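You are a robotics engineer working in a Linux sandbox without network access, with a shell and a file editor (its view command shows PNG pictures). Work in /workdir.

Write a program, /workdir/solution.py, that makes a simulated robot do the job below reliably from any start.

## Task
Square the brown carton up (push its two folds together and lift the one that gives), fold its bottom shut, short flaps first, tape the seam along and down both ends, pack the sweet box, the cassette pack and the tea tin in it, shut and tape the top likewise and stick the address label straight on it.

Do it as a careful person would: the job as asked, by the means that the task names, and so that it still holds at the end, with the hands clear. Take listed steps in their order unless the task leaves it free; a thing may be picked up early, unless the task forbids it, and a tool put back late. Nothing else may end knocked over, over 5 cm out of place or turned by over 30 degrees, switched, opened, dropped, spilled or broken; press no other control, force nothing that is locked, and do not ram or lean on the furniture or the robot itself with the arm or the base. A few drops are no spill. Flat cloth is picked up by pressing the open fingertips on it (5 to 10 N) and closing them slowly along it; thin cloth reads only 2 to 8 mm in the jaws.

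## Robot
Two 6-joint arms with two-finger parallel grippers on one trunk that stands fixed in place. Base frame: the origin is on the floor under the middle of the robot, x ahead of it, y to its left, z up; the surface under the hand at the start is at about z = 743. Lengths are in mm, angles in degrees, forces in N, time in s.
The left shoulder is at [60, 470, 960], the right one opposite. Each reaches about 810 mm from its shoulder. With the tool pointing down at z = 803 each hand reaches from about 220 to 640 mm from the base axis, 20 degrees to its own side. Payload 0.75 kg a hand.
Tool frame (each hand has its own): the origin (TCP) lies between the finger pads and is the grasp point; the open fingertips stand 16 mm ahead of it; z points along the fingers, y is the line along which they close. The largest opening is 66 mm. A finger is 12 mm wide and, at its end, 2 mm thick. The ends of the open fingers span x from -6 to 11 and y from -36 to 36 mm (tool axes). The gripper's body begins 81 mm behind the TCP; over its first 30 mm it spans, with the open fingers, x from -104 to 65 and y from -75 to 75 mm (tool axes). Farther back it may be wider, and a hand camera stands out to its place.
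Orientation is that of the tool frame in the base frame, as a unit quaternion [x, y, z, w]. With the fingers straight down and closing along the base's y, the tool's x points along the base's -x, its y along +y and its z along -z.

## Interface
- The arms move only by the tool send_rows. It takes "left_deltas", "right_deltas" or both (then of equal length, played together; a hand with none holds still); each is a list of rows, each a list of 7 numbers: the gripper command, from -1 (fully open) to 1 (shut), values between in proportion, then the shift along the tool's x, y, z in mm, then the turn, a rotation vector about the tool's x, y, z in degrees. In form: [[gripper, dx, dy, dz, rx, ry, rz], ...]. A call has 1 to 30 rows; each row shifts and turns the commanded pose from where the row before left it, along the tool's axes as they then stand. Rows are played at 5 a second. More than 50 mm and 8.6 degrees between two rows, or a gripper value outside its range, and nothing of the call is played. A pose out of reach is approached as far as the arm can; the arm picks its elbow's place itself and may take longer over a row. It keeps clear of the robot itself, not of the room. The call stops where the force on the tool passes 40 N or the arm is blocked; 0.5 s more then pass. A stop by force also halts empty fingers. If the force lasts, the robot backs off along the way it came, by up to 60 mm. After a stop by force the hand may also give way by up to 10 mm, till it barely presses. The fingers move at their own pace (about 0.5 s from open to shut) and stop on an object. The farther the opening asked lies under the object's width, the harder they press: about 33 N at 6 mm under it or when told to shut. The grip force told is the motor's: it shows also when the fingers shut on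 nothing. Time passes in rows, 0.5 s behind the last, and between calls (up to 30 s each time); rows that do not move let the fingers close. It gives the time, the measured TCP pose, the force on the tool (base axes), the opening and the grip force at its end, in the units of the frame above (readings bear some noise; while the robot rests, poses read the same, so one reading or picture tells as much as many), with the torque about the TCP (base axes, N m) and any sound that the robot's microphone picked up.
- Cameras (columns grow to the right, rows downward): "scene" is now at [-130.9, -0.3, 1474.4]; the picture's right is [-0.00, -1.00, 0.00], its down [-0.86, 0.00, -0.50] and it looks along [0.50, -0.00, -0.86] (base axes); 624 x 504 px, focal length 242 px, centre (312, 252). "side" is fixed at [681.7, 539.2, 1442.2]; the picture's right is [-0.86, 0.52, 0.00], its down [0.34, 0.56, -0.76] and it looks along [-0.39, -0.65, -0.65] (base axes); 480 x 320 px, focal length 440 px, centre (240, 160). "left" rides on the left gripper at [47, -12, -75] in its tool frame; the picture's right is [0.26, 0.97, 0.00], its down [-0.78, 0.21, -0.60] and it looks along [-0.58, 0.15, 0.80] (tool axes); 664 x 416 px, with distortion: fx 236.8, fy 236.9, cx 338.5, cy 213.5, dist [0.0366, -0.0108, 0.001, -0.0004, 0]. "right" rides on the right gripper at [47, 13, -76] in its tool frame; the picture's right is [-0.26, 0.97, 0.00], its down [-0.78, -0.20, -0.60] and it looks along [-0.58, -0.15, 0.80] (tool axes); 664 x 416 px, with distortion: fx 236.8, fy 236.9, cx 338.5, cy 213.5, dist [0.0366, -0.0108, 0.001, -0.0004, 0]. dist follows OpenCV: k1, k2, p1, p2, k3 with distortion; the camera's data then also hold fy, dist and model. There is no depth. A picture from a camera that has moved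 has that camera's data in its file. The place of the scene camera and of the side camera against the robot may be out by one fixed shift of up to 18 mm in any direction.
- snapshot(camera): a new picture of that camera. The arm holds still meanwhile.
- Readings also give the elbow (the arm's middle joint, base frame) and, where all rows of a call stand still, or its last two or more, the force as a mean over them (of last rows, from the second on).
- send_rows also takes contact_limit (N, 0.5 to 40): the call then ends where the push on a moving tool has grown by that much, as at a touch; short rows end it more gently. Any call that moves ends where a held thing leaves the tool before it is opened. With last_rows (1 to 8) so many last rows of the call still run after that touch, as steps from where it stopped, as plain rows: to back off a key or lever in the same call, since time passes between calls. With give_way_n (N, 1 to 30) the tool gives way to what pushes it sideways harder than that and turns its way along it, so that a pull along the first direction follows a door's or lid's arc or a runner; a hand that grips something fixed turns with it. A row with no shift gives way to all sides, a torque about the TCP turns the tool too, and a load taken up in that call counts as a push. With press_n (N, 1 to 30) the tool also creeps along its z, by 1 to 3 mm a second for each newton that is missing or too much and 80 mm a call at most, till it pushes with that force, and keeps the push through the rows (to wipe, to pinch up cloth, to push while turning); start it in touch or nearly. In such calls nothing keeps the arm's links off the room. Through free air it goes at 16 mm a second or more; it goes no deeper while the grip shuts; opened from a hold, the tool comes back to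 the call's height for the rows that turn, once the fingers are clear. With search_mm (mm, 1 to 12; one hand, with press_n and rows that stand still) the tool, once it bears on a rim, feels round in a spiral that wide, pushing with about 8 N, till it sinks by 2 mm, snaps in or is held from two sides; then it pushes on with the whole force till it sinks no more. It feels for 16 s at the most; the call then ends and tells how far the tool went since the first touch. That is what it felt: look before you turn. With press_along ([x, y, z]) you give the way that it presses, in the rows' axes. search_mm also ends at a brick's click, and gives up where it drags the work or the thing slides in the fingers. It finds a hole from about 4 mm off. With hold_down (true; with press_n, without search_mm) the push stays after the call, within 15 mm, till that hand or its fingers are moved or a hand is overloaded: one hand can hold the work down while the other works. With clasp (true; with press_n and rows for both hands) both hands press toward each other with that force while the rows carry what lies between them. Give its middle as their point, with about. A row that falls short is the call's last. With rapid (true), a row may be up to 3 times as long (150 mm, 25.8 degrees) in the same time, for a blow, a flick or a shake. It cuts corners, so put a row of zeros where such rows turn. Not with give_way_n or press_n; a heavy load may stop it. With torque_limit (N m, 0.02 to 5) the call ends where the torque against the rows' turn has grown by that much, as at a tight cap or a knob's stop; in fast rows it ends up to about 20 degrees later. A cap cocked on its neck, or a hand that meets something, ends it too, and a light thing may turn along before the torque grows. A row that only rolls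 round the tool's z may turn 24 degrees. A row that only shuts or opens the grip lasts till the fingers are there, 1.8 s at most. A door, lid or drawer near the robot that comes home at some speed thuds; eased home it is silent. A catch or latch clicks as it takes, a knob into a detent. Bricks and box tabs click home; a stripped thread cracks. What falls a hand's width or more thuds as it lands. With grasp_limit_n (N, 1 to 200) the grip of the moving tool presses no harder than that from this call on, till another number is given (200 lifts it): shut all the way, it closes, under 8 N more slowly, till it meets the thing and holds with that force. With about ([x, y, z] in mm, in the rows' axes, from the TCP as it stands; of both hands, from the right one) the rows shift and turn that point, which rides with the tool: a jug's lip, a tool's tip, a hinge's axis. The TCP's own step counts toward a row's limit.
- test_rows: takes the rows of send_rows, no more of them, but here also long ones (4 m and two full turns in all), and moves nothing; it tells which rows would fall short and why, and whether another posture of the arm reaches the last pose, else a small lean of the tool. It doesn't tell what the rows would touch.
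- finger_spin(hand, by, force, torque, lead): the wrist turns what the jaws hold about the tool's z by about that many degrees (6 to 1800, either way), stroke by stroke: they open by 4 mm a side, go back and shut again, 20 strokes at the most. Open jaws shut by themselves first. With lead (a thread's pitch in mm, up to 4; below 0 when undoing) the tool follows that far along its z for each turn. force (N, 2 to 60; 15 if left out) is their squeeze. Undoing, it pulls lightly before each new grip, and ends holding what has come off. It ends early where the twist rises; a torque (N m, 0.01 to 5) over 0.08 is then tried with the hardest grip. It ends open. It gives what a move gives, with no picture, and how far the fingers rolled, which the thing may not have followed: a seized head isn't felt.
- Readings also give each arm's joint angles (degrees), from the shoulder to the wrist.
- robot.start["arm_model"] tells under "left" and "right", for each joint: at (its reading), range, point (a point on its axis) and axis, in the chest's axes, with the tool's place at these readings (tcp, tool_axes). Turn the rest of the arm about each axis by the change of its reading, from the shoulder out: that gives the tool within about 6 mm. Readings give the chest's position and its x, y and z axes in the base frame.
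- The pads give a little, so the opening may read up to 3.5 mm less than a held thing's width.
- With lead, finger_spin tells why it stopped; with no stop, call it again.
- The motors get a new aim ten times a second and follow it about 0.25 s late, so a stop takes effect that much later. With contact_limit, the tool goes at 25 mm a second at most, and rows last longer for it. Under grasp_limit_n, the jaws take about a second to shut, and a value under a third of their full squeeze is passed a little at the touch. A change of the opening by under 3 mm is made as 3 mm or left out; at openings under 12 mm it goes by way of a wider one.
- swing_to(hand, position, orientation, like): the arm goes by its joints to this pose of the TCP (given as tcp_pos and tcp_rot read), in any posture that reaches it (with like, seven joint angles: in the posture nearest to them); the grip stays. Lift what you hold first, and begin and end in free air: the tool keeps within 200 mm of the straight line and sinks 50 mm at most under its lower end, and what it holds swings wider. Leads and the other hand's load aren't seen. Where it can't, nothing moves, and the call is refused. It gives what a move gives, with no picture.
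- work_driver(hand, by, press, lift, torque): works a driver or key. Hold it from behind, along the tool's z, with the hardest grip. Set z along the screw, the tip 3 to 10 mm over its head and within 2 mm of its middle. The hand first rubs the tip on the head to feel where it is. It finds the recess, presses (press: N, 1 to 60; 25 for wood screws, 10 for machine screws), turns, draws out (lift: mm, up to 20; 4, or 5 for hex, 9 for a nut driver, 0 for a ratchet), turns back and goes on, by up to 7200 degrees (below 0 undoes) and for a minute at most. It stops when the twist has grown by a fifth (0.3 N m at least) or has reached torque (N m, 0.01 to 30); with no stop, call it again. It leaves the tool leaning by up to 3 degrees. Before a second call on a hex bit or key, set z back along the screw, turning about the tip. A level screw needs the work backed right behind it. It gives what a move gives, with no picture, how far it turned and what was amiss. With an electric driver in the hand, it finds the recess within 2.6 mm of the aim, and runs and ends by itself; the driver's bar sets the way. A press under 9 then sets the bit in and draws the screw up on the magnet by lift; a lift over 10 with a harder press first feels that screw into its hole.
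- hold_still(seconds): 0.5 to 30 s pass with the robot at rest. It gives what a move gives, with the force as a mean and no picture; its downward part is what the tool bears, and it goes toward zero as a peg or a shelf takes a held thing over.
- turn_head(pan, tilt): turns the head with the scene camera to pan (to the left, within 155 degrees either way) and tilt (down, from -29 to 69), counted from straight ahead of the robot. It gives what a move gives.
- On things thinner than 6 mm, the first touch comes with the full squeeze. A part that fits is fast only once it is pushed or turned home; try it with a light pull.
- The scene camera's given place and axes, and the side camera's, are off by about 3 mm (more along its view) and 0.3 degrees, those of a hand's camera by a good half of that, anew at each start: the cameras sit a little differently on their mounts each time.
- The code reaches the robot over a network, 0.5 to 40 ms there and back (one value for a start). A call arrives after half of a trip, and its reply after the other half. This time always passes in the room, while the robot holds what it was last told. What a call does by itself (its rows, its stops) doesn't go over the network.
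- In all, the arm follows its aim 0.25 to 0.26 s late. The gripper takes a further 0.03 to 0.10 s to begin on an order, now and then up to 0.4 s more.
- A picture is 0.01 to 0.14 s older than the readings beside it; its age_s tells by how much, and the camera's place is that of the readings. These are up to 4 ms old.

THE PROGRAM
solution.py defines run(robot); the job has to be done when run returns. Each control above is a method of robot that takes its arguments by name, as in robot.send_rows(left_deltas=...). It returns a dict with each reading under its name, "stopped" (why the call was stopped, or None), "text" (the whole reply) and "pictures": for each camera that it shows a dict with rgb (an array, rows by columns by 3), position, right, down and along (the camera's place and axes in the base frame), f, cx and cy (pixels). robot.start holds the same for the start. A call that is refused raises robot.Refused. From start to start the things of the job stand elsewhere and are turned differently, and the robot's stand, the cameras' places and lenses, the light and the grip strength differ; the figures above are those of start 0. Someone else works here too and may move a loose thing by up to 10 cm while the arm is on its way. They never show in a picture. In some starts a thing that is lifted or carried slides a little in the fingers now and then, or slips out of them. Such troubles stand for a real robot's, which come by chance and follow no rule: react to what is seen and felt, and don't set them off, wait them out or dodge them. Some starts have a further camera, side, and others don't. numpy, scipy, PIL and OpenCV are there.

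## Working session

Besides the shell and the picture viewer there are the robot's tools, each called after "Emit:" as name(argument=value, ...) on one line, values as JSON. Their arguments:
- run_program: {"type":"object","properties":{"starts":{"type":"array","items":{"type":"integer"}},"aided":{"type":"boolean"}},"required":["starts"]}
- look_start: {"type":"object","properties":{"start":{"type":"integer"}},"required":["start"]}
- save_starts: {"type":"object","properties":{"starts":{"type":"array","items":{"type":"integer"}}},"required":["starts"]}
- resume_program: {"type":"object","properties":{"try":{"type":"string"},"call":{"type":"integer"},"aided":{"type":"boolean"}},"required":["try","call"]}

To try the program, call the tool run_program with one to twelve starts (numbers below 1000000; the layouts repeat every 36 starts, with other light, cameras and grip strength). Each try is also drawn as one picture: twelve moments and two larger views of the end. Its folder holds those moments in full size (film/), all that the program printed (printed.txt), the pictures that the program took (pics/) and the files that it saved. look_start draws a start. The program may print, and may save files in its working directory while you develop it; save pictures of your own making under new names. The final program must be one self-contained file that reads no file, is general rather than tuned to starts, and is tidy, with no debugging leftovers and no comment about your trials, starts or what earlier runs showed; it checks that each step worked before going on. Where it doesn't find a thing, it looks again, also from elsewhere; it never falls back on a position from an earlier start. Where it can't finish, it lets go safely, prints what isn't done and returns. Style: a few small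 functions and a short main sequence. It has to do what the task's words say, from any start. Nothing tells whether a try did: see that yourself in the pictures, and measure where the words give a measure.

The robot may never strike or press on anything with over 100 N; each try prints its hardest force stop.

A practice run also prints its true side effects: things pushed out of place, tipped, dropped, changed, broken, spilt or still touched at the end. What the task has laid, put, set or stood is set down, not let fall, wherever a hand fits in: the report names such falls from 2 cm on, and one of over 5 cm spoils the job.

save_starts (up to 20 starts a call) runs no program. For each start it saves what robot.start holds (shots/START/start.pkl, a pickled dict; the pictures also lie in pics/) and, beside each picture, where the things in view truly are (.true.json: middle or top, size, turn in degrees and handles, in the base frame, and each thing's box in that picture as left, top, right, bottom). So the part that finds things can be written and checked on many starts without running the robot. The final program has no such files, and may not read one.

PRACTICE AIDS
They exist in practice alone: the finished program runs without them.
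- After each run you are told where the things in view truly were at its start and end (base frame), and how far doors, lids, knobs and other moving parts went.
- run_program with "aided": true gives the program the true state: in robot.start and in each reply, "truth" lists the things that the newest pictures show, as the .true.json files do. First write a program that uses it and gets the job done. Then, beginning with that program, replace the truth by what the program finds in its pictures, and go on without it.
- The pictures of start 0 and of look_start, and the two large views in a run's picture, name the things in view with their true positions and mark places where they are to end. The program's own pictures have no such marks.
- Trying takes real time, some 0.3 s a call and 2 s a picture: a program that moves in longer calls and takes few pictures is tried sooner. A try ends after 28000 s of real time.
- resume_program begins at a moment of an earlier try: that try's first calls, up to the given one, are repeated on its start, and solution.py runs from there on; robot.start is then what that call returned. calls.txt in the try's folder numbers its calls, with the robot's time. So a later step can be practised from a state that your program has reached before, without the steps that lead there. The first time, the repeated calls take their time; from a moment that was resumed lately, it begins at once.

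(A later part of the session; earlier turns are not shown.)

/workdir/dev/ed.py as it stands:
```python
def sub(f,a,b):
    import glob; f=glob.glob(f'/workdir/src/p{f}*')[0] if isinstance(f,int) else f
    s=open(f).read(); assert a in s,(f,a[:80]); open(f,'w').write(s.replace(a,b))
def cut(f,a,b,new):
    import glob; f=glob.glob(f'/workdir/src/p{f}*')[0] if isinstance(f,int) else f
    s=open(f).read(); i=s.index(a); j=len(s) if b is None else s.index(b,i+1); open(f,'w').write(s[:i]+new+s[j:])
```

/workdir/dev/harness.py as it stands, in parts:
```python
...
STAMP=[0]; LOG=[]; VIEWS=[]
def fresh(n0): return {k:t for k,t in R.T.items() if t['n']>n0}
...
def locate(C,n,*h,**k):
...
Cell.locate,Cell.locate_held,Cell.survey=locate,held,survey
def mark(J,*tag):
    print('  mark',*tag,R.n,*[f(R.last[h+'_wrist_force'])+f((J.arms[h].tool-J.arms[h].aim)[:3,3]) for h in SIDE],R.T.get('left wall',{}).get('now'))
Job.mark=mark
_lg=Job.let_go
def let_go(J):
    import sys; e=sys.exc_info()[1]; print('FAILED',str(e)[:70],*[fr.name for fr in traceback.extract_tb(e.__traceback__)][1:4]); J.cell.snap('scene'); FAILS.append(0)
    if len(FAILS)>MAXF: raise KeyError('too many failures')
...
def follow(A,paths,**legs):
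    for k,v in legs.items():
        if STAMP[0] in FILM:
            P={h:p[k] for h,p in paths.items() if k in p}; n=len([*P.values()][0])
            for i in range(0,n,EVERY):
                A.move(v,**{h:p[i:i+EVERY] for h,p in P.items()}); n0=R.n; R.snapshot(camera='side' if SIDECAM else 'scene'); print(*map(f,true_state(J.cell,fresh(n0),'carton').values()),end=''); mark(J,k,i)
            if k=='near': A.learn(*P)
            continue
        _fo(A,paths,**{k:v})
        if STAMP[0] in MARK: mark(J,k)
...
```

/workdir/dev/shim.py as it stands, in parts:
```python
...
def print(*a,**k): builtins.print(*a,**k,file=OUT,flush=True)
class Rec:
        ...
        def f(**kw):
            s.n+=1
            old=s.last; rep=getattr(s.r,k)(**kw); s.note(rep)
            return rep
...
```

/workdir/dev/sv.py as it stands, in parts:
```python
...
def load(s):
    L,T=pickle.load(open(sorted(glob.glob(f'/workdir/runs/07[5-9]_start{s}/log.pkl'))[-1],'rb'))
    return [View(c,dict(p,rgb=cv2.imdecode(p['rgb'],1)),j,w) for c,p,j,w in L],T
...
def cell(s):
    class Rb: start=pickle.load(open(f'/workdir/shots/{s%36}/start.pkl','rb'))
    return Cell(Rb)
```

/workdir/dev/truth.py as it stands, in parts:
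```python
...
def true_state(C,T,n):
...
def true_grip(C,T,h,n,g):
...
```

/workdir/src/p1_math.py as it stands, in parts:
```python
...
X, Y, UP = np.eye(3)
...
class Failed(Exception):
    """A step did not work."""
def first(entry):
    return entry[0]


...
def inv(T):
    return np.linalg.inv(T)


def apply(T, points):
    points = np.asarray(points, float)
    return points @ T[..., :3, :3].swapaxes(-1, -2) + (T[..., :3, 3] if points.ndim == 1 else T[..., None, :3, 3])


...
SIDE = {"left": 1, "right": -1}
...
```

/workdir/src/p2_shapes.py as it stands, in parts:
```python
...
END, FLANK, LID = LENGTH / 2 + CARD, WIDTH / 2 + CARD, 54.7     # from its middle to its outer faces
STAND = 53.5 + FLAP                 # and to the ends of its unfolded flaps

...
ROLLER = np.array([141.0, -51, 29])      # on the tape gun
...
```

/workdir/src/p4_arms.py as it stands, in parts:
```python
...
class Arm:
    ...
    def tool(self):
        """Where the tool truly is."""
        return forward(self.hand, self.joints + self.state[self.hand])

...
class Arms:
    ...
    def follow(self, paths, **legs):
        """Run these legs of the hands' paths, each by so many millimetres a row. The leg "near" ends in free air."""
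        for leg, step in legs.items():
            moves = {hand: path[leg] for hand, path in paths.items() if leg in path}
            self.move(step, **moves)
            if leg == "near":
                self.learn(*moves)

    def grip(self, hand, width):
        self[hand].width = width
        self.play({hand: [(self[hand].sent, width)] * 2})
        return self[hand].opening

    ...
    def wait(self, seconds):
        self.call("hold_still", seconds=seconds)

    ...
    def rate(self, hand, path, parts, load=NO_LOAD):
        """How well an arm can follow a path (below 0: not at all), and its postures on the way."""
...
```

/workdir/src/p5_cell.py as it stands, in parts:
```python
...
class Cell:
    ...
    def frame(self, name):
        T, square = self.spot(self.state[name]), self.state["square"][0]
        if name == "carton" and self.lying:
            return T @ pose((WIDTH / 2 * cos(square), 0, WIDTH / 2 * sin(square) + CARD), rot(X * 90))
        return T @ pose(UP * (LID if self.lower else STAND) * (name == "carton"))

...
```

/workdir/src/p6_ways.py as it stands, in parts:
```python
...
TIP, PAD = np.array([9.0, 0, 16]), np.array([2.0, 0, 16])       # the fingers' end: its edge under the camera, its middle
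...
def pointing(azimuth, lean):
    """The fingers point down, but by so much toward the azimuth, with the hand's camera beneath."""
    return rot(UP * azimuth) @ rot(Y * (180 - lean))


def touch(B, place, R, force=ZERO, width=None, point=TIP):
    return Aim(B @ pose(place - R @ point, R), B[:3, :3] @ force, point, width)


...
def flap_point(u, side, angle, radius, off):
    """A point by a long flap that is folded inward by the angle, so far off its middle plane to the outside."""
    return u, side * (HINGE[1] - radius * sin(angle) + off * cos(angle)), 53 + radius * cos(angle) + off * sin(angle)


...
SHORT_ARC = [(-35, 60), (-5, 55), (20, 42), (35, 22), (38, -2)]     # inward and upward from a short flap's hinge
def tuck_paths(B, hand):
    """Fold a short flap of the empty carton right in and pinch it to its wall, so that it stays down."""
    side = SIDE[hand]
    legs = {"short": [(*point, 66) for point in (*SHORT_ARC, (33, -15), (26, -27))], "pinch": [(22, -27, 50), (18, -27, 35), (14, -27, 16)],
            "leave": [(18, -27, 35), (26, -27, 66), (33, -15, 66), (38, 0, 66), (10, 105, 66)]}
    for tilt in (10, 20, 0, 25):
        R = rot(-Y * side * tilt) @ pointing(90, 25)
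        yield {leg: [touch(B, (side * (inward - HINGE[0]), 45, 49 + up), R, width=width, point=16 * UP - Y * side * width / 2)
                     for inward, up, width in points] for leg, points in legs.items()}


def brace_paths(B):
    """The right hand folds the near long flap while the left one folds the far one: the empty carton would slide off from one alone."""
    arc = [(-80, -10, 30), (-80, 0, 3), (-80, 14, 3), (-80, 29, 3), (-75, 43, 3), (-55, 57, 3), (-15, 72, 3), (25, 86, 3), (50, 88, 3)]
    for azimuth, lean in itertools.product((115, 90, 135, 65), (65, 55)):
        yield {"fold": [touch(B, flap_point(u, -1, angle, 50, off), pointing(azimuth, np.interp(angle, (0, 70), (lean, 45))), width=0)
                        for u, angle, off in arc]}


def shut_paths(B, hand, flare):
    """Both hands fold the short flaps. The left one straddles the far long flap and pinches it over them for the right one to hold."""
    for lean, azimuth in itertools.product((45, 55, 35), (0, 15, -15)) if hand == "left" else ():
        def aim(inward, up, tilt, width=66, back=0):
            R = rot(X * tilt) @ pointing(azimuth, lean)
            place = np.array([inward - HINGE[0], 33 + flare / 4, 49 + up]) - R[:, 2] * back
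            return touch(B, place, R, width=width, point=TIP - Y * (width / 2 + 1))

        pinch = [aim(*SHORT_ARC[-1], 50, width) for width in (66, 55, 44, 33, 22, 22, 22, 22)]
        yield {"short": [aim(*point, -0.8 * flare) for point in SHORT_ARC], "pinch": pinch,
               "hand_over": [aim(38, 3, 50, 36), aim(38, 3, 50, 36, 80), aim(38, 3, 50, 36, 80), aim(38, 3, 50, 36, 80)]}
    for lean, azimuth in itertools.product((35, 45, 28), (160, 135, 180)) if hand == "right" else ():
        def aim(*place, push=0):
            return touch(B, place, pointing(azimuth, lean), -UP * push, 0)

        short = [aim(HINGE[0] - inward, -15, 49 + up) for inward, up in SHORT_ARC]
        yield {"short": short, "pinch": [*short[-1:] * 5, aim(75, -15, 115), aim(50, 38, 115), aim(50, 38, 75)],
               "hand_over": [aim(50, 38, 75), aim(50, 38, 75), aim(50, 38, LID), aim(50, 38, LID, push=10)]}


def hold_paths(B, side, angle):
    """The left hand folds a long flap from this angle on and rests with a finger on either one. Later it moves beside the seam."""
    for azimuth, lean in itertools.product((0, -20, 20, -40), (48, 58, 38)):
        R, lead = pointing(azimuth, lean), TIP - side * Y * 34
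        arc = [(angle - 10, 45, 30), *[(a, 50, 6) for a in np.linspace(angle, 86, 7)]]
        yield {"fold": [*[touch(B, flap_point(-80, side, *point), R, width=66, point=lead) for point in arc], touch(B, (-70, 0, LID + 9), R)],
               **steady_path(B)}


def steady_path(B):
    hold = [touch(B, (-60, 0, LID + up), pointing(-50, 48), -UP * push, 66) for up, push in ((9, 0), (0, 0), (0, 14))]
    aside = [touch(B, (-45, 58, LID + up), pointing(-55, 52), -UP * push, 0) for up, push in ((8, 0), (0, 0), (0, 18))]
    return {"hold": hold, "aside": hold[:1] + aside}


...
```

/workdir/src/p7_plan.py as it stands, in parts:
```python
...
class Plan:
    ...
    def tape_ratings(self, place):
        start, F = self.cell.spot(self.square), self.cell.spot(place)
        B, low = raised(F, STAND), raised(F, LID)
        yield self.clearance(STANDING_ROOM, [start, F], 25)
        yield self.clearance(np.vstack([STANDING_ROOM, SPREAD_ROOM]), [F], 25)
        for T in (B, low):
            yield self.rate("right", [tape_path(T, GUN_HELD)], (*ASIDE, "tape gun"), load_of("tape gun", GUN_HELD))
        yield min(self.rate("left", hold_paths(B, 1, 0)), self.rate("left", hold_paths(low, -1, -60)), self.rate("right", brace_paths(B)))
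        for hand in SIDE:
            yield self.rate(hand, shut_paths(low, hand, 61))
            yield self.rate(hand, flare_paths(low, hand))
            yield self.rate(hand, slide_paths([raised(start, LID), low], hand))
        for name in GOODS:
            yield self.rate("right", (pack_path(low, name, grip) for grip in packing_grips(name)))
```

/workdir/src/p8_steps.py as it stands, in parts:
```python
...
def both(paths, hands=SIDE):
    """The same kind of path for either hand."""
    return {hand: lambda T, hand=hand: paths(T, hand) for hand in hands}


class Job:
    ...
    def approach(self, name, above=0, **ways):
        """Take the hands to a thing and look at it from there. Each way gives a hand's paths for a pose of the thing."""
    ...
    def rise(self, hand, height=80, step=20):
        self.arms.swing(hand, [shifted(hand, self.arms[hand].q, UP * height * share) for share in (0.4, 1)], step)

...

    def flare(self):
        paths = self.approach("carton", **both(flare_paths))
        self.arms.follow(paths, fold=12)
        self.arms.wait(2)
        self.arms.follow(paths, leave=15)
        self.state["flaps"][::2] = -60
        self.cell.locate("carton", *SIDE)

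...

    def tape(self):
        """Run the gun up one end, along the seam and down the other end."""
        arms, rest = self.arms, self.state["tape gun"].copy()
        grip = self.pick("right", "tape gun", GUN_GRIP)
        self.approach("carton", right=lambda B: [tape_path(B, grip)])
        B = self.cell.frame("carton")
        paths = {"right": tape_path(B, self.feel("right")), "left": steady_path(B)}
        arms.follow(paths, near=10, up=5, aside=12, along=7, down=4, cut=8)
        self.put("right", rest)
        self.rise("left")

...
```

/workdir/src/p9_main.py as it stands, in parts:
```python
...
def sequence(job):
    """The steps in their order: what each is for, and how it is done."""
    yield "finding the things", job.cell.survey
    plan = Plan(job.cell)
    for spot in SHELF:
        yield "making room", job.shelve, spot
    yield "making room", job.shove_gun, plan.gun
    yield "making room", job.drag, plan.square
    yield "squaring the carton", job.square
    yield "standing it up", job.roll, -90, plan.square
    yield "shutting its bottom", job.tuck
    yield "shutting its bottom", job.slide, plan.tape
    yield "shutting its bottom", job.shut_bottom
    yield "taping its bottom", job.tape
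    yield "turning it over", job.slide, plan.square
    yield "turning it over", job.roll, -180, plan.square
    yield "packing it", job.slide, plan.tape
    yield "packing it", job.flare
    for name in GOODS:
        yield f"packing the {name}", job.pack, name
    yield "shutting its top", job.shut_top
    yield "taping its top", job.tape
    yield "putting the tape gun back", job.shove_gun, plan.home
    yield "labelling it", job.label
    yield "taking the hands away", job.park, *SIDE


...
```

```bash
cd /workdir && cat dev/ed.py && cat > /tmp/e.py <<'EOF'
import sys; sys.path.insert(0,'dev')
from ed import *
cut(6,'def brace_paths(B):','def shut_paths(','''def fold_paths(B, hand):
    """Both hands fold the long flaps at once: the empty carton would slide off from one alone."""
    legs = {"fold": [(0, 32, 0), (0, 3, 0), (20, 3, 0), (45, 3, 2), (70, 3, 6), (88, 2, 12)], "leave": [(75, 5, 0), (45, 12, 0), (35, 75, 0)]}
    for azimuth, lean in itertools.product((-40, -25, -55) if hand == "left" else (90, 115, 135, 65), (60, 50)):
        yield {leg: [touch(B, flap_point(0, SIDE[hand], angle, 53, off), pointing(azimuth, np.interp(angle, (20, 70), (lean, 45))), -UP * push, 0)
                     for angle, off, push in arc] for leg, arc in legs.items()}


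''')
cut(6,'def hold_paths(','def steady_path(','''def hold_paths(B, angle):
    """The left hand comes down with a finger on either long flap. If the near one stands open at this angle, it folds that first."""
    for azimuth, lean in itertools.product((0, -20, 20, -40), (48, 58, 38)):
        R, arc = pointing(azimuth, lean), [(angle - 10, 45, 30), *[(a, 50, 6) for a in np.linspace(angle, 86, 7)]]
        folding = [touch(B, flap_point(-80, -1, *point), R, width=66, point=TIP + Y * 34) for point in arc]
        sinking = [touch(B, (-55, 0, LID + 75), R, width=66), touch(B, (-55, 0, LID + 20), R, -UP * 4)]
        yield {"fold": [*(folding if angle < 20 else sinking), touch(B, (-65, 0, LID + 9), R, -UP * 4)], **steady_path(B)}


''')
cut(8,'    def flare(self):','    def tape(self):','''    def bend(self, ways, seconds, flaps, angle):
        """Both hands bend a pair of flaps and hold them, so that these come to rest at about the angle."""
        paths = self.approach("carton", **both(ways))
        self.arms.follow(paths, fold=10)
        self.arms.wait(seconds)
        self.arms.follow(paths, leave=15)
        self.state["flaps"][flaps] = angle
        self.cell.locate("carton", *SIDE)
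        if (self.state["flaps"][flaps] / angle).min() < 0.7:
            raise Failed("the flaps do not stay folded")

    def shut_top(self):
        far = self.state["flaps"][2]
        self.arms.follow(self.approach("carton", **both(lambda B, hand: shut_paths(B, hand, -far))), short=10, pinch=10, hand_over=10)
        self.state["flaps"][1:] = 88

    def hold(self):
        """The left hand shuts the long flaps and stays on the seam."""
        self.arms.follow(self.approach("carton", left=lambda B: hold_paths(B, self.state["flaps"][0])), fold=10, hold=12)
        self.state["flaps"][:] = 88
        self.rise("right")

''')
sub(8,'''        arms, rest = self.arms, self.state["tape gun"].copy()
''','''        arms, rest = self.arms, self.state["tape gun"].copy()
        self.hold()
''')
sub(6,'''    legs = {"short": [(*point, 66) for point in (*SHORT_ARC, (33, -15), (26, -27))], "pinch": [(22, -27, 50), (18, -27, 35), (14, -27, 16)],
''','''    legs = {"fold": [*[(*point, 66) for point in (*SHORT_ARC, (33, -15), (26, -27))], (22, -27, 50), (18, -27, 35), (14, -27, 16)],
''')
sub(9,'job.tuck','job.bend, tuck_paths, 2, SHORT, 90')
sub(9,'job.shut_bottom','job.bend, fold_paths, 5, LONG, 50')
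sub(9,'job.flare','job.bend, flare_paths, 2, LONG, -60')
sub(2,'''STAND = 53.5''','''LONG, SHORT = [0, 2], [1, 3]        # the flaps, from the near long one on round the carton
STAND = 53.5''')
sub(7,'''        yield min(self.rate("left", hold_paths(B, 1, 0)), self.rate("left", hold_paths(low, -1, -60)), self.rate("right", brace_paths(B)))
        for hand in SIDE:
''','''        yield min(self.rate("left", hold_paths(B, 50)), self.rate("left", hold_paths(low, -60)))
        for hand in SIDE:
            yield self.rate(hand, fold_paths(B, hand))
''')
EOF
python3 /tmp/e.py && ./mk TRUTH=2 MAXF=0 CK=runs/078_start5/ck10.pkl MARK=10,11,19,20 VERB=1
```

```text
def sub(f,a,b):
    import glob; f=glob.glob(f'/workdir/src/p{f}*')[0] if isinstance(f,int) else f
    s=open(f).read(); assert a in s,(f,a[:80]); open(f,'w').write(s.replace(a,b))
def cut(f,a,b,new):
    import glob; f=glob.glob(f'/workdir/src/p{f}*')[0] if isinstance(f,int) else f
    s=open(f).read(); i=s.index(a); j=len(s) if b is None else s.index(b,i+1); open(f,'w').write(s[:i]+new+s[j:])
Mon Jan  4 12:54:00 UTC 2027
resume at call 204
```

Emit:
resume_program(try="078_start5", call=204, aided=true)

```text
start 5: the program ran to its end; ended at 482 s after 68 calls; force stops 0; side effects: carton back bottom is still touched; pc tea is still touched; pc sweet is still touched; pc tapes is still touched; picture: runs/080_start5/film.png
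truly, at the start (base frame, mm): brown carton middle [451.0, -71.0, 735.0], turned -57.0 degrees; sweet box middle [362.0, 150.0, 751.0], turned -19.0 degrees; brown carton inside top [411.0, -97.0, 812.0], turned -57.0 degrees; cassette pack middle [386.0, 256.0, 768.0], turned -171.0 degrees; tea tin middle [499.0, 345.0, 768.0], turned 88.0 degrees; address label middle [578.0, 166.0, 808.0], turned -72.0 degrees; brown carton left bottom flap middle [359.0, -89.0, 741.0], turned to 0.0 degrees (shut 90.0, open 0.0); brown carton front bottom flap middle [374.0, -121.0, 735.0], turned to 0.0 degrees (shut 90.0, open 0.0); brown carton left wall middle [432.0, -41.0, 741.0], turned to 2.0 degrees (shut 90.0, open 0.0); brown carton back bottom flap middle [456.0, -246.0, 744.0], turned to 0.0 degrees (shut 90.0, open 0.0); brown carton left top flap middle [505.0, 6.0, 741.0], turned to 0.0 degrees (shut 90.0, open 0.0); brown carton back wall middle [533.0, -196.0, 744.0], turned to 178.0 degrees (shut 90.0, open 0.0); brown carton front top flap middle [527.0, -21.0, 735.0], turned to 0.0 degrees (shut 90.0, open 0.0); brown carton back top flap middle [609.0, -146.0, 744.0], turned to 0.0 degrees (shut 90.0, open 0.0); label feeder middle [614.0, 178.0, 771.0], turned -72.0 degrees; red tape gun middle [495.0, -461.0, 762.0], turned 36.0 degrees
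truly, at the end (base frame, mm): brown carton middle [330.0, -163.0, 862.0], turned -14.0 degrees; sweet box middle [-55.0, 0.0, 851.0], turned -180.0 degrees; brown carton inside top [348.0, -89.0, 909.0], turned -14.0 degrees; cassette pack middle [70.0, -87.0, 868.0], turned 179.0 degrees; tea tin middle [69.0, 76.0, 868.0], turned 88.0 degrees; address label middle [578.0, 166.0, 808.0], turned -72.0 degrees; brown carton left bottom flap middle [277.0, -72.0, 911.0], turned to 90.6 degrees (shut 90.0, open 0.0); brown carton left wall middle [240.0, -62.0, 862.0], turned to 88.9 degrees (shut 90.0, open 0.0); brown carton back bottom flap middle [360.0, -52.0, 915.0], turned to 90.4 degrees (shut 90.0, open 0.0); brown carton front bottom flap middle [337.0, -133.0, 938.0], turned to 53.0 degrees (shut 90.0, open 0.0); brown carton back wall middle [369.0, -14.0, 862.0], turned to 91.1 degrees (shut 90.0, open 0.0); brown carton right wall middle [458.0, -115.0, 862.0], turned to 88.9 degrees (shut 90.0, open 0.0); brown carton right bottom flap middle [421.0, -106.0, 911.0], turned to 90.7 degrees (shut 90.0, open 0.0); brown carton left top flap middle [241.0, -62.0, 774.0], turned to 1.4 degrees (shut 90.0, open 0.0); brown carton right top flap middle [457.0, -115.0, 775.0], turned to 1.4 degrees (shut 90.0, open 0.0); brown carton back top flap middle [369.0, -13.0, 771.0], turned to -2.4 degrees (shut 90.0, open 0.0)
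truly, parts that move: brown carton left bottom flap turns from 90 (shut) to 0 (open) degrees: 0 at the start, 0 to 90.7 on the way, 90.6 at the end; brown carton front bottom flap turns from 90 (shut) to 0 (open) degrees: 0 at the start, -1.4 to 90.4 on the way, 53 at the end; brown carton left wall turns from 90 (shut) to 0 (open) degrees: 2 at the start, 2 to 90.5 on the way, 88.9 at the end; brown carton back bottom flap turns from 90 (shut) to 0 (open) degrees: 0 at the start, -1.4 to 90.4 on the way, 90.4 at the end; brown carton left top flap turns from 90 (shut) to 0 (open) degrees: 0 at the start, 0 to 1.4 on the way, 1.4 at the end; brown carton back wall turns from 90 (shut) to 0 (open) degrees: 178 at the start, 89.5 to 178 on the way, 91.1 at the end; brown carton front top flap turns from 90 (shut) to 0 (open) degrees: 0 at the start, -0.5 to 6.5 on the way, 5.7 at the end; brown carton back top flap turns from 90 (shut) to 0 (open) degrees: 0 at the start, -4.2 to 2.5 on the way, -2.4 at the end
```

```bash
cd /workdir && ./outs; cat dev/shim.py dev/truth.py
```

```text
== 080_start5
10:bend@205   o1 carto (90) (-1 91 -1 87) (406 -102 -41) 
  mark fold 8 (3 2 18)(13 9 -4) (-1 -1 20)(0 -3 -3) 88.7
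  mark leave 10 (-1 0 -2)(-1 -1 -8) (3 3 1)(0 0 0) 89.1
  o2 carto (89) (52 91 52 88) (408 -102 -42) 
11:tape@217   o3 carto (89) (52 91 52 88) (409 -102 -42) 
  mark fold 18 (4 -8 8)(2 -1 6) (3 3 1)(0 0 1) 88.9
  mark hold 19 (0 -2 20)(-1 -1 -1) (4 3 0)(0 0 0) 87.4
  o4 tape  (495 -461 36) 
  o6 carto (87) (90 90 90 90) (406 -102 -45) 
  mark near 37 (1 0 22)(0 -1 -1) (0 0 -2)(0 0 4) 87.4
  mark up 39 (0 0 21)(0 -1 -2) (4 3 4)(-3 1 -3) 87.4
  mark aside 40 (-3 2 23)(0 -1 -1) (3 2 3)(-4 2 -4) 87.4
  mark along 42 (-1 1 27)(1 0 -1) (1 -7 -4)(0 -1 0) 87.4
  mark down 43 (-1 2 27)(1 0 -1) (-6 6 -2)(-5 2 -5) 90.5
  mark cut 45 (-1 1 26)(1 0 -1) (0 1 -6)(-1 1 -4) 90.5
  o8 held tape  err (18 -4 -21) 9
  o9 tape  (499 -465 35) 
12:slide@259   o10 carto (89) (53 91 90 91) (349 -88 -14) 
FAILED the left arm finds no free way slide approach reach
KeyError('too many failures') [('run', 1689), ('run', 1550), ('attempt', 1543), ('let_go', 1647)]
cpu 3 t 482.5
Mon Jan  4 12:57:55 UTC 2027
# ---- dev only
import builtins, pickle, time, traceback
np.set_printoptions(precision=1, suppress=True, linewidth=190)
OUT=open('out.txt','w')
def print(*a,**k): builtins.print(*a,**k,file=OUT,flush=True)
class Rec:
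    def __init__(s,r): s.r=r; s.start=r.start; s.Refused=r.Refused; s.T={}; s.n=0; s.last=r.start; s.pics=[]; s.note(r.start)
    def note(s,rep):
        for t in rep.get('truth') or []: s.T[t['name'].replace('brown carton ','')]=dict(t,n=s.n)
        for l in rep['text'].split('\n'):
            if 'heard' in l or 'out of reach' in l or 'clear' in l: print(f'[{s.n}',l.replace('heard: ','')[:100],end='] ')
        if rep['stopped']: print('   !!',s.n,rep['stopped'][:85],rep.get('left_wrist_force'),rep.get('right_wrist_force'))
        if 'left_width' in rep: s.last=rep
    def __getattr__(s,k):
        def f(**kw):
            s.n+=1
            old=s.last; rep=getattr(s.r,k)(**kw); s.note(rep)
            return rep
        return f
TN={'tape gun':'red tape gun','feeder':'label feeder','carton':'brown carton'}
def f(a,d=0): return '('+' '.join(f'{x+0:.{d}f}'.replace('-0','0') if abs(x)<.5 and not d else f'{x:.{d}f}' for x in np.ravel(a))+')'
def true_state(C,T,n):
    S=C.state
    if n!='carton':
        t=T.get(TN.get(n,n))
        if t is None: return {}
        a=S[n][2]+wrap(t['yaw']-S[n][2],180 if n in GOODS else 360)*(n!='tea tin')
        return {n:np.array([*t['centre'][:2],a,(t['foot_top_z'][0]-S['table'][3])*(t['foot_top_z'][0]>800)])}
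    from scipy.optimize import least_squares
    o={}; sq=next((180-T[k]['now'] if k=='back wall' else T[k]['now'] for k in('left wall','right wall','back wall') if k in T),S['square'][0])
    e,W=('top',('back','right','front','left')) if C.lower else ('bottom',('front','right','back','left'))
    o['square']=np.array([180-sq if C.lower else sq]); o['flaps']=np.array([T.get(f'{k} {e} flap',{'now':a})['now'] for k,a in zip(W,S['flaps'])],float)
    keep=S['carton'],S['square']; S['square']=o['square']
    def res(p):
        S['carton']=np.array([*p,0]); r=[(p-keep[0][:3])*.003]
        for k,(w,l,h) in zip(W,carton_walls(C.frame('carton'),S['square'][0])):
            t=T.get('brown carton' if k=='front' else k+' wall')
            if t: r.append((w[:3,3]-t['centre'])[:2])
            for ee in('top','bottom'):
                t=T.get(f'{k} {ee} flap')
                if t: r.append((apply(w,UP*h*(1 if ee==e else -1))-t['pivot'])[:2]); r.append([20*np.dot(np.cross(w[:3,0],t['axis']),UP)])
        return np.concatenate(r)
    s=least_squares(res,keep[0][:3]); S['carton'],S['square']=keep; o['carton']=np.array([*s.x,0])
    if abs(s.fun).max()>5: print('   truth misfit',f(abs(s.fun).max()))
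    return o
def true_grip(C,T,h,n,g):
    t=T.get(TN.get(n,n))
    if t is None: return g
    tool=C.arms[h].tool
    if n!='tape gun':
        G=inv(g); G[:3,3]+=apply(inv(tool),t['centre'])-apply(G,UP*GOODS[n][2]/2); return inv(G)
    c,k=apply(inv(tool),[t['centre'],t['handles'][0]]); x=unit((c-k)*[1,0,1]); G=np.column_stack([x,-Y,np.cross(x,-Y)])
    y=np.degrees(np.arcsin(-(c-k)[1]/94.6))-10.7; return inv(pose(c,G@rot(UP*y))@pose(-UP*29))
```

```bash
cd /workdir && cat dev/ob.py | head -30; python3 dev/ob.py 080_start5 2 1.0 7:r 7:s 10:l 10:s
```

```text
# ob.py run cols scale obs[:cam]... : pictures of observations
exec(open('/workdir/dev/sv.py').read())
d=glob.glob(f'/workdir/runs/{sys.argv[1]}')[0]; ims=[]
for a in sys.argv[4:]:
    n,*c=a.split(':'); o=pickle.load(open(f'{d}/obs{int(n):03d}.pkl','rb'))
    for cam,p,j,w in o['views']:
        if not c or cam[0] in c[0]:
            im=cv2.imdecode(p['rgb'],1)
            if cam=='scene': im=cv2.resize(im[90:298,150:482],None,fx=2,fy=2,interpolation=cv2.INTER_CUBIC)
            im=cv2.resize(im,None,fx=float(sys.argv[3]),fy=float(sys.argv[3]),interpolation=cv2.INTER_AREA); cv2.putText(im,n+cam,(2,12),0,.45,(0,255,255)); ims.append(im)
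sheet(ims,int(sys.argv[2]))
```

View /workdir/v/a.png

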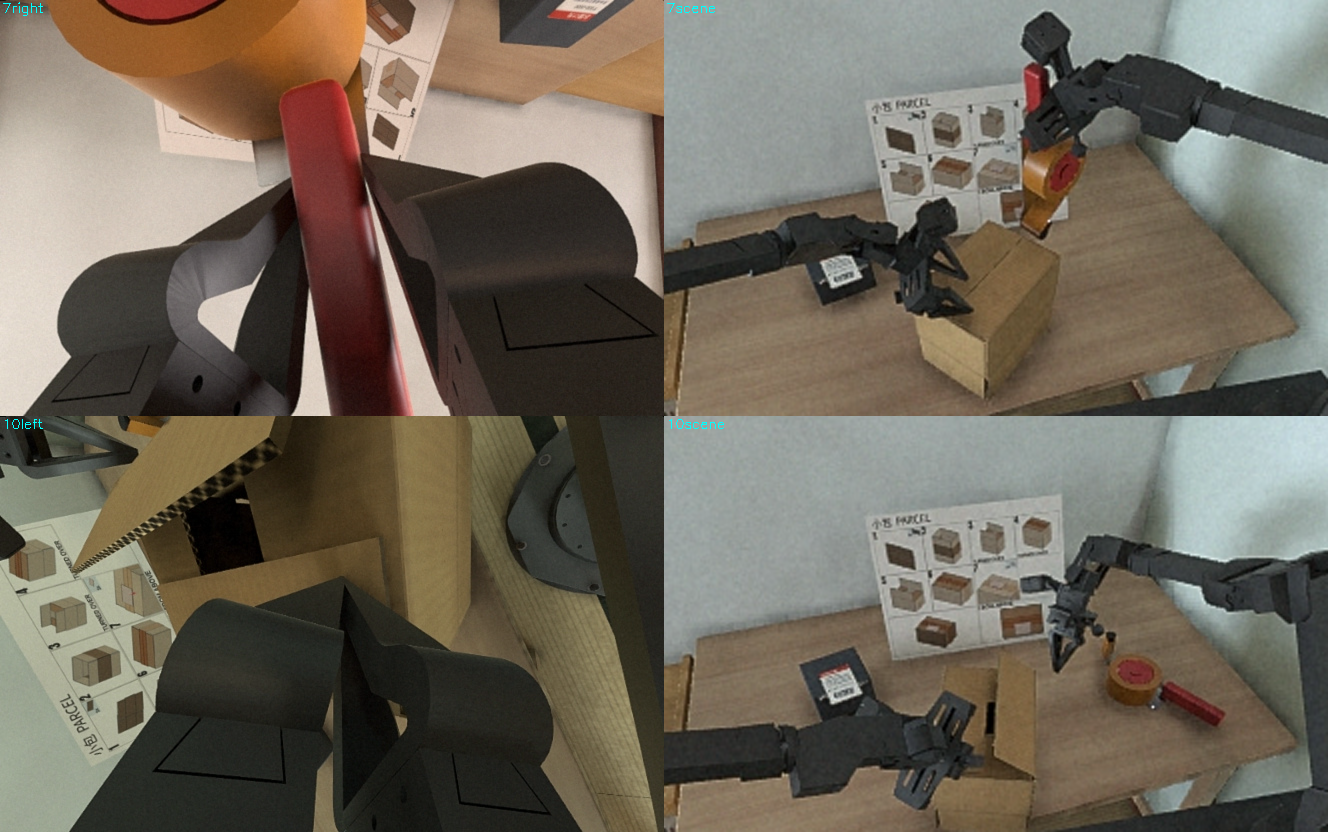

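```bash
cd /workdir && cat dev/e_tape_ok.py; cat runs/073*/out.txt | head -50; grep -n -A14 "^def rolling" old/p6_ways.py
```

```text
def main():
    snap('scene','side'); r=A['right']; B=boxT(); hold=lambda:inv(gunin()[0]) if r.opening<30 else GUN_GRIP; g=hold(); n='red tape gun'; O=pose((502,-338,TZ),rot(UP*28))
    r.load=Load(np.c_[apply(inv(g),GUN_BALLS[:,:3]),GUN_BALLS[:,3]],5,apply(inv(g),(20,0,29)),g[2,:3]); A.move(10,left=next(hold_paths(B,0))[-2:])
    def go(step,*L): A.move(step,right=[rolling(B,g,*l) for l in L]); rs(np.round(L[-1][:3]),0)
    go(10,(END+25,30,-90,12),FIRST_END[0]); A.learn('right')
    go(5,*FIRST_END[1:4]); go(5,*FIRST_END[4:7]); go(6,*FIRST_END[7:])
    A.move(12,left=aside_path(B)); go(7,*SEAM); go(4,*LAST_END[:2]); go(8,*LAST_END[2:]); snap('side','scene'); g=hold()
    k,q=A.rate('right',[O@g],obstacles('table',n)); q=q[0]; A.travel('right',shifted('right',q,UP*60),but=[n]); A.swing('right',[shifted('right',q,UP*30),q],10); A.grip('right',66); r.load=NO_LOAD; A.swing('right',[shifted('right',q,UP*80)],15)
    A.move(15,left=[A['left'].aim,raised(A['left'].aim,80)])
    reach([],left=[[touch(B,(-190,0,LID+40),pointing(0,65),width=66)]]); snap('left')
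    Fd=on('label feeder'); print(R.T['address label'])
    P=lambda way,*L:[touch(Fd,(0,y,z),axes((0,cos(28),-sin(28)),way*X),width=24,point=TIP-7*X) for y,z in L]
    W=reach(['label feeder'],left=[P(w,(-105,77),(-66,75)) for w in(1,-1)]); snap('left'); A.move(6,**W); snap('left'); print(A.grip('left',0)); snap('left'); lb()
    T=A['left'].aim
    for d in(10,30,70): A.move(6,left=[raised(T,d)]); lb(); snap('left')
    snap('side')
def lb(): t=R.T['address label']; print('label',t['centre'],t['yaw'],t.get('tilt'),apply(inv(A['left'].tool),t['centre']),F('left'),R.T['label feeder']['centre'])
[136.  62. -90.] 6 roller [154.  -1. -62.] yield -1 beta 12 side -3 tilt 90 grip [-59. -19.  26.] 39 [ 0. -0. -2.] 21.8 [90, 90]
   ! 7 heard: rip, snap, rip, rip
[114.   0. -90.] 7 roller [130.   4.  -1.] yield 6 beta 19 side -4 tilt 92 grip [-60. -19.  26.] 39 [-0. -7. -5.] 23.2 [90, 90]
   ! 8 heard: rip
[80  0  0] 8 roller [74.  3. 16.] yield 0 beta 13 side 15 tilt 106 grip [-60. -21.  24.] 39 [ 0.  0. -0.] 21.8 [90, 90]
   ! 9 heard: rip, rip
[30  0  0] 9 roller [29.  4. 16.] yield 0 beta 3 side 15 tilt 106 grip [-59. -20.  24.] 39 [5. 2. 5.] 21.8 [90, 90]
   ! 11 heard: rip, rip, rip, rip
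[-126.   16.   90.] 12 roller [-140.    8.  -11.] yield -2 beta 67 side 14 tilt 89 grip [-58. -22.  22.] 39 [ 1. -8. -2.] 21.8 [90, 90]
   ! 13 heard: rip, rip
[-108.   46.   90.] 13 roller [-130.   11.  -55.] yield -8 beta 64 side 14 tilt 89 grip [-58. -22.  23.] 38 [-6.  7. -2.] 23.4 [90, 90]
   ! 14 heard: snap, rip, snap
[-144.  -40.   90.] 15 roller [-185.   -9.   26.] yield -9 beta 22 side 6 tilt 92 grip [-57. -24.  22.] 39 [-1.  1. -7.] 23.9 [90, 90]
   rate left 11.6 [ 70.  15. 129.  37. -33. -23.] [ 70.  15. 129.  37. -33. -23.]
{'name': 'address label', 'centre': [552.0, 307.0, 818.0], 'size': [60.0, 90.0, 0.0], 'yaw': -89.0, 'tilt': 0, 'foot_top_z': [817.0, 819.0]}
   rate left 11.5 [ 31.  26. 127.  43. -47.  72.] [ 35.  29. 134.  46. -43.  74.]
0.1
label [554.0, 307.0, 825.0] -88.0 0 [  1.1 -14.7  39.4] [-9.  3. 13.] [590.0, 308.0, 780.0]
label [552.0, 308.0, 826.0] -88.0 2 [  1.3 -14.5  40.3] [ 3. -3. -5.] [590.0, 308.0, 780.0]
label [550.0, 309.0, 836.0] -88.0 23 [ 1.5 -4.  43.5] [ 4. -2. -5.] [590.0, 308.0, 780.0]
label [546.0, 309.0, 869.0] -88.0 35 [ 1.5  3.7 43. ] [-1.  0. -4.] [590.0, 308.0, 780.0]
cpu 0.651408629
96:def rolling(B, grip, u, down, face, slant, twist=0, push=0, v=0):
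97-    """The roller bears on the carton so far along and below its top; face is -90 on the first end, 0 on top, 90 on the last.
98-
99-    The gun slants by so much from the upright, and the hand is turned on by twist, as the gun yields in its grip."""
100-    normal, travel = np.array([-sin(face), 0, cos(face)]), np.array([-cos(face), 0, -sin(face)])
101-    R = rot(-travel * CANT) @ axes(-Y, (sin(slant), 0, -cos(slant))) @ rot(X * twist / 2)
102-    T = B @ pose((u, v, LID - down) + 17.5 * normal, R) @ pose(-ROLLER) @ turn(-UP * twist, grip[:3, 3]) @ grip
103-    return Aim(T, B[:3, :3] @ (0.35 * travel - normal) * push, apply(inv(grip), ROLLER))
104-
105-
106-FIRST_END = [(END + 22, 62, -90, 12), (END + 2, 62, -90, 12), (END, 48, -90, 12, 8, 4), (END, 0, -90, 20, 8, 4),
107-             (END, 0, -45, 22, 6, 3), (END - 10, 0, 0, 22, 4, 3), (80, 0, 0, 14, 2, 5, 3), (55, 0, 0, 3, 0, 8, 4), (30, 0, 0, 3, 0, 8, 4)]
108-SEAM = [(-95, 0, 0, 3, 0, 8, 4), (-END - 4, 0, 0, 10, 0, 5, 4), (-END - 10, -5, 45, 30, -2, 0, 6), (-END - 12, 16, 90, 66, -3, 0, 8)]
109-LAST_END = [(-END, 14, 90, 66, -7, 6, 8), (-END + 5, 46, 90, 66, -7, 6, 12), (-END, 52, 90, 42, -6, 3, 12),
110-            (-END - 25, 52, 90, 46, -3, 0, 8), (-END - 30, -40, 90, 30)]
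```

```bash
cd /workdir && cat > /tmp/e.py <<'EOF'
import sys; sys.path.insert(0,'dev')
from ed import *
cut('dev/harness.py','def mark(J','Job.mark','''def mark(J,*tag):
    x=[R.T.get('left wall',{}).get('now')]; a=J.arms['right']
    if a.load.name=='tape gun':
        g=true_grip(J.cell,R.T,'right','tape gun',a.load.grip); x=['rol',f(apply(inv(J.cell.frame('carton'))@a.tool@inv(g),ROLLER)-UP*LID),R.T['red tape gun']['tilt'],f(g[:3,3]),a.opening]
    print(' m',*tag,R.n,*[f(R.last[h+'_wrist_force'])+f((J.arms[h].tool-J.arms[h].aim)[:3,3]) for h in SIDE],*x)
''')
sub('dev/harness.py','''print(*map(f,true_state(J.cell,fresh(n0),'carton').values()),end='')''','''A['right'].load.name or print(*map(f,true_state(J.cell,fresh(n0),'carton').values()),end='')''')
EOF
python3 /tmp/e.py; cat > /tmp/x.py <<'EOF'
_rise=Job.rise
def rise(J,h,*a):
    if h=='left' and STAMP[0]==11:
        _rise(J,h,30); R.snapshot(camera='scene'); print('risen',R.T['back bottom flap']['now'],R.T['brown carton']['centre'],R.last['left_wrist_force'],R.last['left_grip_force']); J.arms.grip(h,20); _rise(J,h,30); print('opened',R.T['back bottom flap']['now'],R.T['brown carton']['centre'],R.last['left_wrist_force'])
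    else: _rise(J,h,*a)
Job.rise=rise
EOF
./mk TRUTH=2 MAXF=0 CK=runs/080_start5/ck11.pkl FILM=11 STOP=12 X=/tmp/x.py
```

```text
resume at call 217Traceback (most recent call last):
  File "/workdir/./mk", line 11, in <module>
    if o['X']: src+=R(o['X'])
                    ~^^^^^^^^
  File "/workdir/./mk", line 5, in <lambda>
    R=lambda f:open('/workdir/'+f).read()
               ~~~~^^^^^^^^^^^^^^^
FileNotFoundError: [Errno 2] No such file or directory: '/workdir//tmp/x.py'
```

Emit:
resume_program(try="080_start5", call=217, aided=true)

```text
start 5: the program ran to its end; ended at 368 s after 7 calls; force stops 0; side effects: pc tea is still touched; pc sweet is still touched; pc tapes is still touched; picture: runs/081_start5/film.png
truly, at the start (base frame, mm): brown carton middle [451.0, -71.0, 735.0], turned -57.0 degrees; sweet box middle [362.0, 150.0, 751.0], turned -19.0 degrees; brown carton inside top [411.0, -97.0, 812.0], turned -57.0 degrees; cassette pack middle [386.0, 256.0, 768.0], turned -171.0 degrees; tea tin middle [499.0, 345.0, 768.0], turned 88.0 degrees; address label middle [578.0, 166.0, 808.0], turned -72.0 degrees; brown carton left bottom flap middle [359.0, -89.0, 741.0], turned to 0.0 degrees (shut 90.0, open 0.0); brown carton front bottom flap middle [374.0, -121.0, 735.0], turned to 0.0 degrees (shut 90.0, open 0.0); brown carton left wall middle [432.0, -41.0, 741.0], turned to 2.0 degrees (shut 90.0, open 0.0); brown carton back bottom flap middle [456.0, -246.0, 744.0], turned to 0.0 degrees (shut 90.0, open 0.0); brown carton left top flap middle [505.0, 6.0, 741.0], turned to 0.0 degrees (shut 90.0, open 0.0); brown carton back wall middle [533.0, -196.0, 744.0], turned to 178.0 degrees (shut 90.0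, open 0.0); brown carton front top flap middle [527.0, -21.0, 735.0], turned to 0.0 degrees (shut 90.0, open 0.0); brown carton back top flap middle [609.0, -146.0, 744.0], turned to 0.0 degrees (shut 90.0, open 0.0); label feeder middle [614.0, 178.0, 771.0], turned -72.0 degrees; red tape gun middle [495.0, -461.0, 762.0], turned 36.0 degrees
truly, at the end (base frame, mm): brown carton middle [356.0, -158.0, 862.0], turned -42.0 degrees; sweet box middle [-55.0, 0.0, 851.0], turned -180.0 degrees; brown carton inside top [407.0, -101.0, 909.0], turned -42.0 degrees; cassette pack middle [70.0, -87.0, 868.0], turned 179.0 degrees; tea tin middle [69.0, 76.0, 868.0], turned 88.0 degrees; address label middle [578.0, 166.0, 808.0], turned -72.0 degrees; brown carton front bottom flap middle [376.0, -136.0, 939.0], turned to 52.1 degrees (shut 90.0, open 0.0); brown carton left bottom flap middle [354.0, -53.0, 913.0], turned to 87.8 degrees (shut 90.0, open 0.0); brown carton right bottom flap middle [463.0, -151.0, 911.0], turned to 90.6 degrees (shut 90.0, open 0.0); brown carton back bottom flap middle [441.0, -68.0, 939.0], turned to 52.1 degrees (shut 90.0, open 0.0); brown carton right wall middle [491.0, -177.0, 862.0], turned to 89.1 degrees (shut 90.0, open 0.0); brown carton left wall middle [326.0, -26.0, 862.0], turned to 89.1 degrees (shut 90.0, open 0.0); brown carton back wall middle [461.0, -46.0, 862.0], turned to 90.9 degrees (shut 90.0, open 0.0); brown carton front top flap middle [356.0, -157.0, 771.0], turned to 1.5 degrees (shut 90.0, open 0.0); brown carton right top flap middle [490.0, -177.0, 775.0], turned to 1.4 degrees (shut 90.0, open 0.0); brown carton left top flap middle [326.0, -27.0, 775.0], turned to 1.4 degrees (shut 90.0, open 0.0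)
truly, parts that move: brown carton left bottom flap turns from 90 (shut) to 0 (open) degrees: 0 at the start, 0 to 90.7 on the way, 87.8 at the end; brown carton front bottom flap turns from 90 (shut) to 0 (open) degrees: 0 at the start, -1.4 to 90.4 on the way, 52.1 at the end; brown carton left wall turns from 90 (shut) to 0 (open) degrees: 2 at the start, 2 to 89.6 on the way, 89.1 at the end; brown carton back bottom flap turns from 90 (shut) to 0 (open) degrees: 0 at the start, -1.4 to 90.4 on the way, 52.1 at the end; brown carton left top flap turns from 90 (shut) to 0 (open) degrees: 0 at the start, 0 to 1.4 on the way, 1.4 at the end; brown carton back wall turns from 90 (shut) to 0 (open) degrees: 178 at the start, 90.4 to 178 on the way, 90.9 at the end; brown carton front top flap turns from 90 (shut) to 0 (open) degrees: 0 at the start, -0.2 to 6.5 on the way, 1.5 at the end; brown carton back top flap turns from 90 (shut) to 0 (open) degrees: 0 at the start, -4.2 to 2.5 on the way, -1.3 at the end
```

```bash
cd /workdir && ./outs
```

```text
== 081_start5
10:bend@205 [2 left hand out of reach, approached as far as the arm can: row 24 (row 24: the arm is stretched; shor] FAILED left hand out of reach, approached as far as the arm can bend approach reach
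KeyError('too many failures') [('run', 1689), ('run', 1550), ('attempt', 1543), ('let_go', 1647)]
cpu 0 t 367.8
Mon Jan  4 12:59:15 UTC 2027
```

```bash
cd /workdir && sed -i "s#open('/workdir/'+f)#open(f if f[0]=='/' else '/workdir/'+f)#" mk && ./mk TRUTH=2 MAXF=0 CK=runs/080_start5/ck11.pkl FILM=11 STOP=12 X=/tmp/x.py
```

```text
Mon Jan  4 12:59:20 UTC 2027
resume at call 217
```

Emit:
resume_program(try="080_start5", call=217, aided=true)

```text
start 5: the program ran to its end; ended at 473 s after 97 calls; force stops 0; side effects: pc tea is still touched; pc sweet is still touched; pc tapes is still touched; picture: runs/082_start5/film.png
truly, at the start (base frame, mm): brown carton middle [451.0, -71.0, 735.0], turned -57.0 degrees; sweet box middle [362.0, 150.0, 751.0], turned -19.0 degrees; brown carton inside top [411.0, -97.0, 812.0], turned -57.0 degrees; cassette pack middle [386.0, 256.0, 768.0], turned -171.0 degrees; tea tin middle [499.0, 345.0, 768.0], turned 88.0 degrees; address label middle [578.0, 166.0, 808.0], turned -72.0 degrees; brown carton left bottom flap middle [359.0, -89.0, 741.0], turned to 0.0 degrees (shut 90.0, open 0.0); brown carton front bottom flap middle [374.0, -121.0, 735.0], turned to 0.0 degrees (shut 90.0, open 0.0); brown carton left wall middle [432.0, -41.0, 741.0], turned to 2.0 degrees (shut 90.0, open 0.0); brown carton back bottom flap middle [456.0, -246.0, 744.0], turned to 0.0 degrees (shut 90.0, open 0.0); brown carton left top flap middle [505.0, 6.0, 741.0], turned to 0.0 degrees (shut 90.0, open 0.0); brown carton back wall middle [533.0, -196.0, 744.0], turned to 178.0 degrees (shut 90.0, open 0.0); brown carton front top flap middle [527.0, -21.0, 735.0], turned to 0.0 degrees (shut 90.0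, open 0.0); brown carton back top flap middle [609.0, -146.0, 744.0], turned to 0.0 degrees (shut 90.0, open 0.0); label feeder middle [614.0, 178.0, 771.0], turned -72.0 degrees; red tape gun middle [495.0, -461.0, 762.0], turned 36.0 degrees
truly, at the end (base frame, mm): sweet box middle [-55.0, 0.0, 851.0], turned -180.0 degrees; brown carton inside top [401.0, -105.0, 909.0], turned -46.0 degrees; cassette pack middle [70.0, -87.0, 868.0], turned 179.0 degrees; tea tin middle [69.0, 76.0, 868.0], turned 88.0 degrees; address label middle [578.0, 166.0, 808.0], turned -72.0 degrees; brown carton back bottom flap middle [438.0, -76.0, 938.0], turned to 53.2 degrees (shut 90.0, open 0.0); brown carton left bottom flap middle [351.0, -54.0, 912.0], turned to 88.5 degrees (shut 90.0, open 0.0); red tape gun middle [499.0, -464.0, 762.0], turned 36.0 degrees; brown carton front bottom flap middle [368.0, -137.0, 938.0], turned to 53.1 degrees (shut 90.0, open 0.0); brown carton back wall middle [460.0, -55.0, 862.0], turned to 91.8 degrees (shut 90.0, open 0.0); brown carton left wall middle [325.0, -26.0, 862.0], turned to 88.2 degrees (shut 90.0, open 0.0); brown carton right bottom flap middle [455.0, -159.0, 911.0], turned to 90.5 degrees (shut 90.0, open 0.0); brown carton right wall middle [481.0, -187.0, 862.0], turned to 88.2 degrees (shut 90.0, open 0.0); brown carton back top flap middle [460.0, -55.0, 771.0], turned to 0.4 degrees (shut 90.0, open 0.0); brown carton left top flap middle [326.0, -27.0, 775.0], turned to 1.4 degrees (shut 90.0, open 0.0); brown carton front top flap middle [347.0, -158.0, 771.0], turned to 0.9 degrees (shut 90.0, open 0.0)
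truly, parts that move: brown carton left bottom flap turns from 90 (shut) to 0 (open) degrees: 0 at the start, 0 to 90.2 on the way, 88.5 at the end; brown carton front bottom flap turns from 90 (shut) to 0 (open) degrees: 0 at the start, 0 to 90.3 on the way, 53.1 at the end; brown carton left wall turns from 90 (shut) to 0 (open) degrees: 2 at the start, 2 to 89.1 on the way, 88.2 at the end; brown carton back bottom flap turns from 90 (shut) to 0 (open) degrees: 0 at the start, 0 to 90.3 on the way, 53.2 at the end; brown carton left top flap turns from 90 (shut) to 0 (open) degrees: 0 at the start, 0 to 1.4 on the way, 1.4 at the end; brown carton back wall turns from 90 (shut) to 0 (open) degrees: 178 at the start, 90.9 to 178 on the way, 91.8 at the end; brown carton front top flap turns from 90 (shut) to 0 (open) degrees: 0 at the start, -0.5 to 1.5 on the way, 0.9 at the end; brown carton back top flap turns from 90 (shut) to 0 (open) degrees: 0 at the start, -1.3 to 2.2 on the way, 0.4 at the end
```

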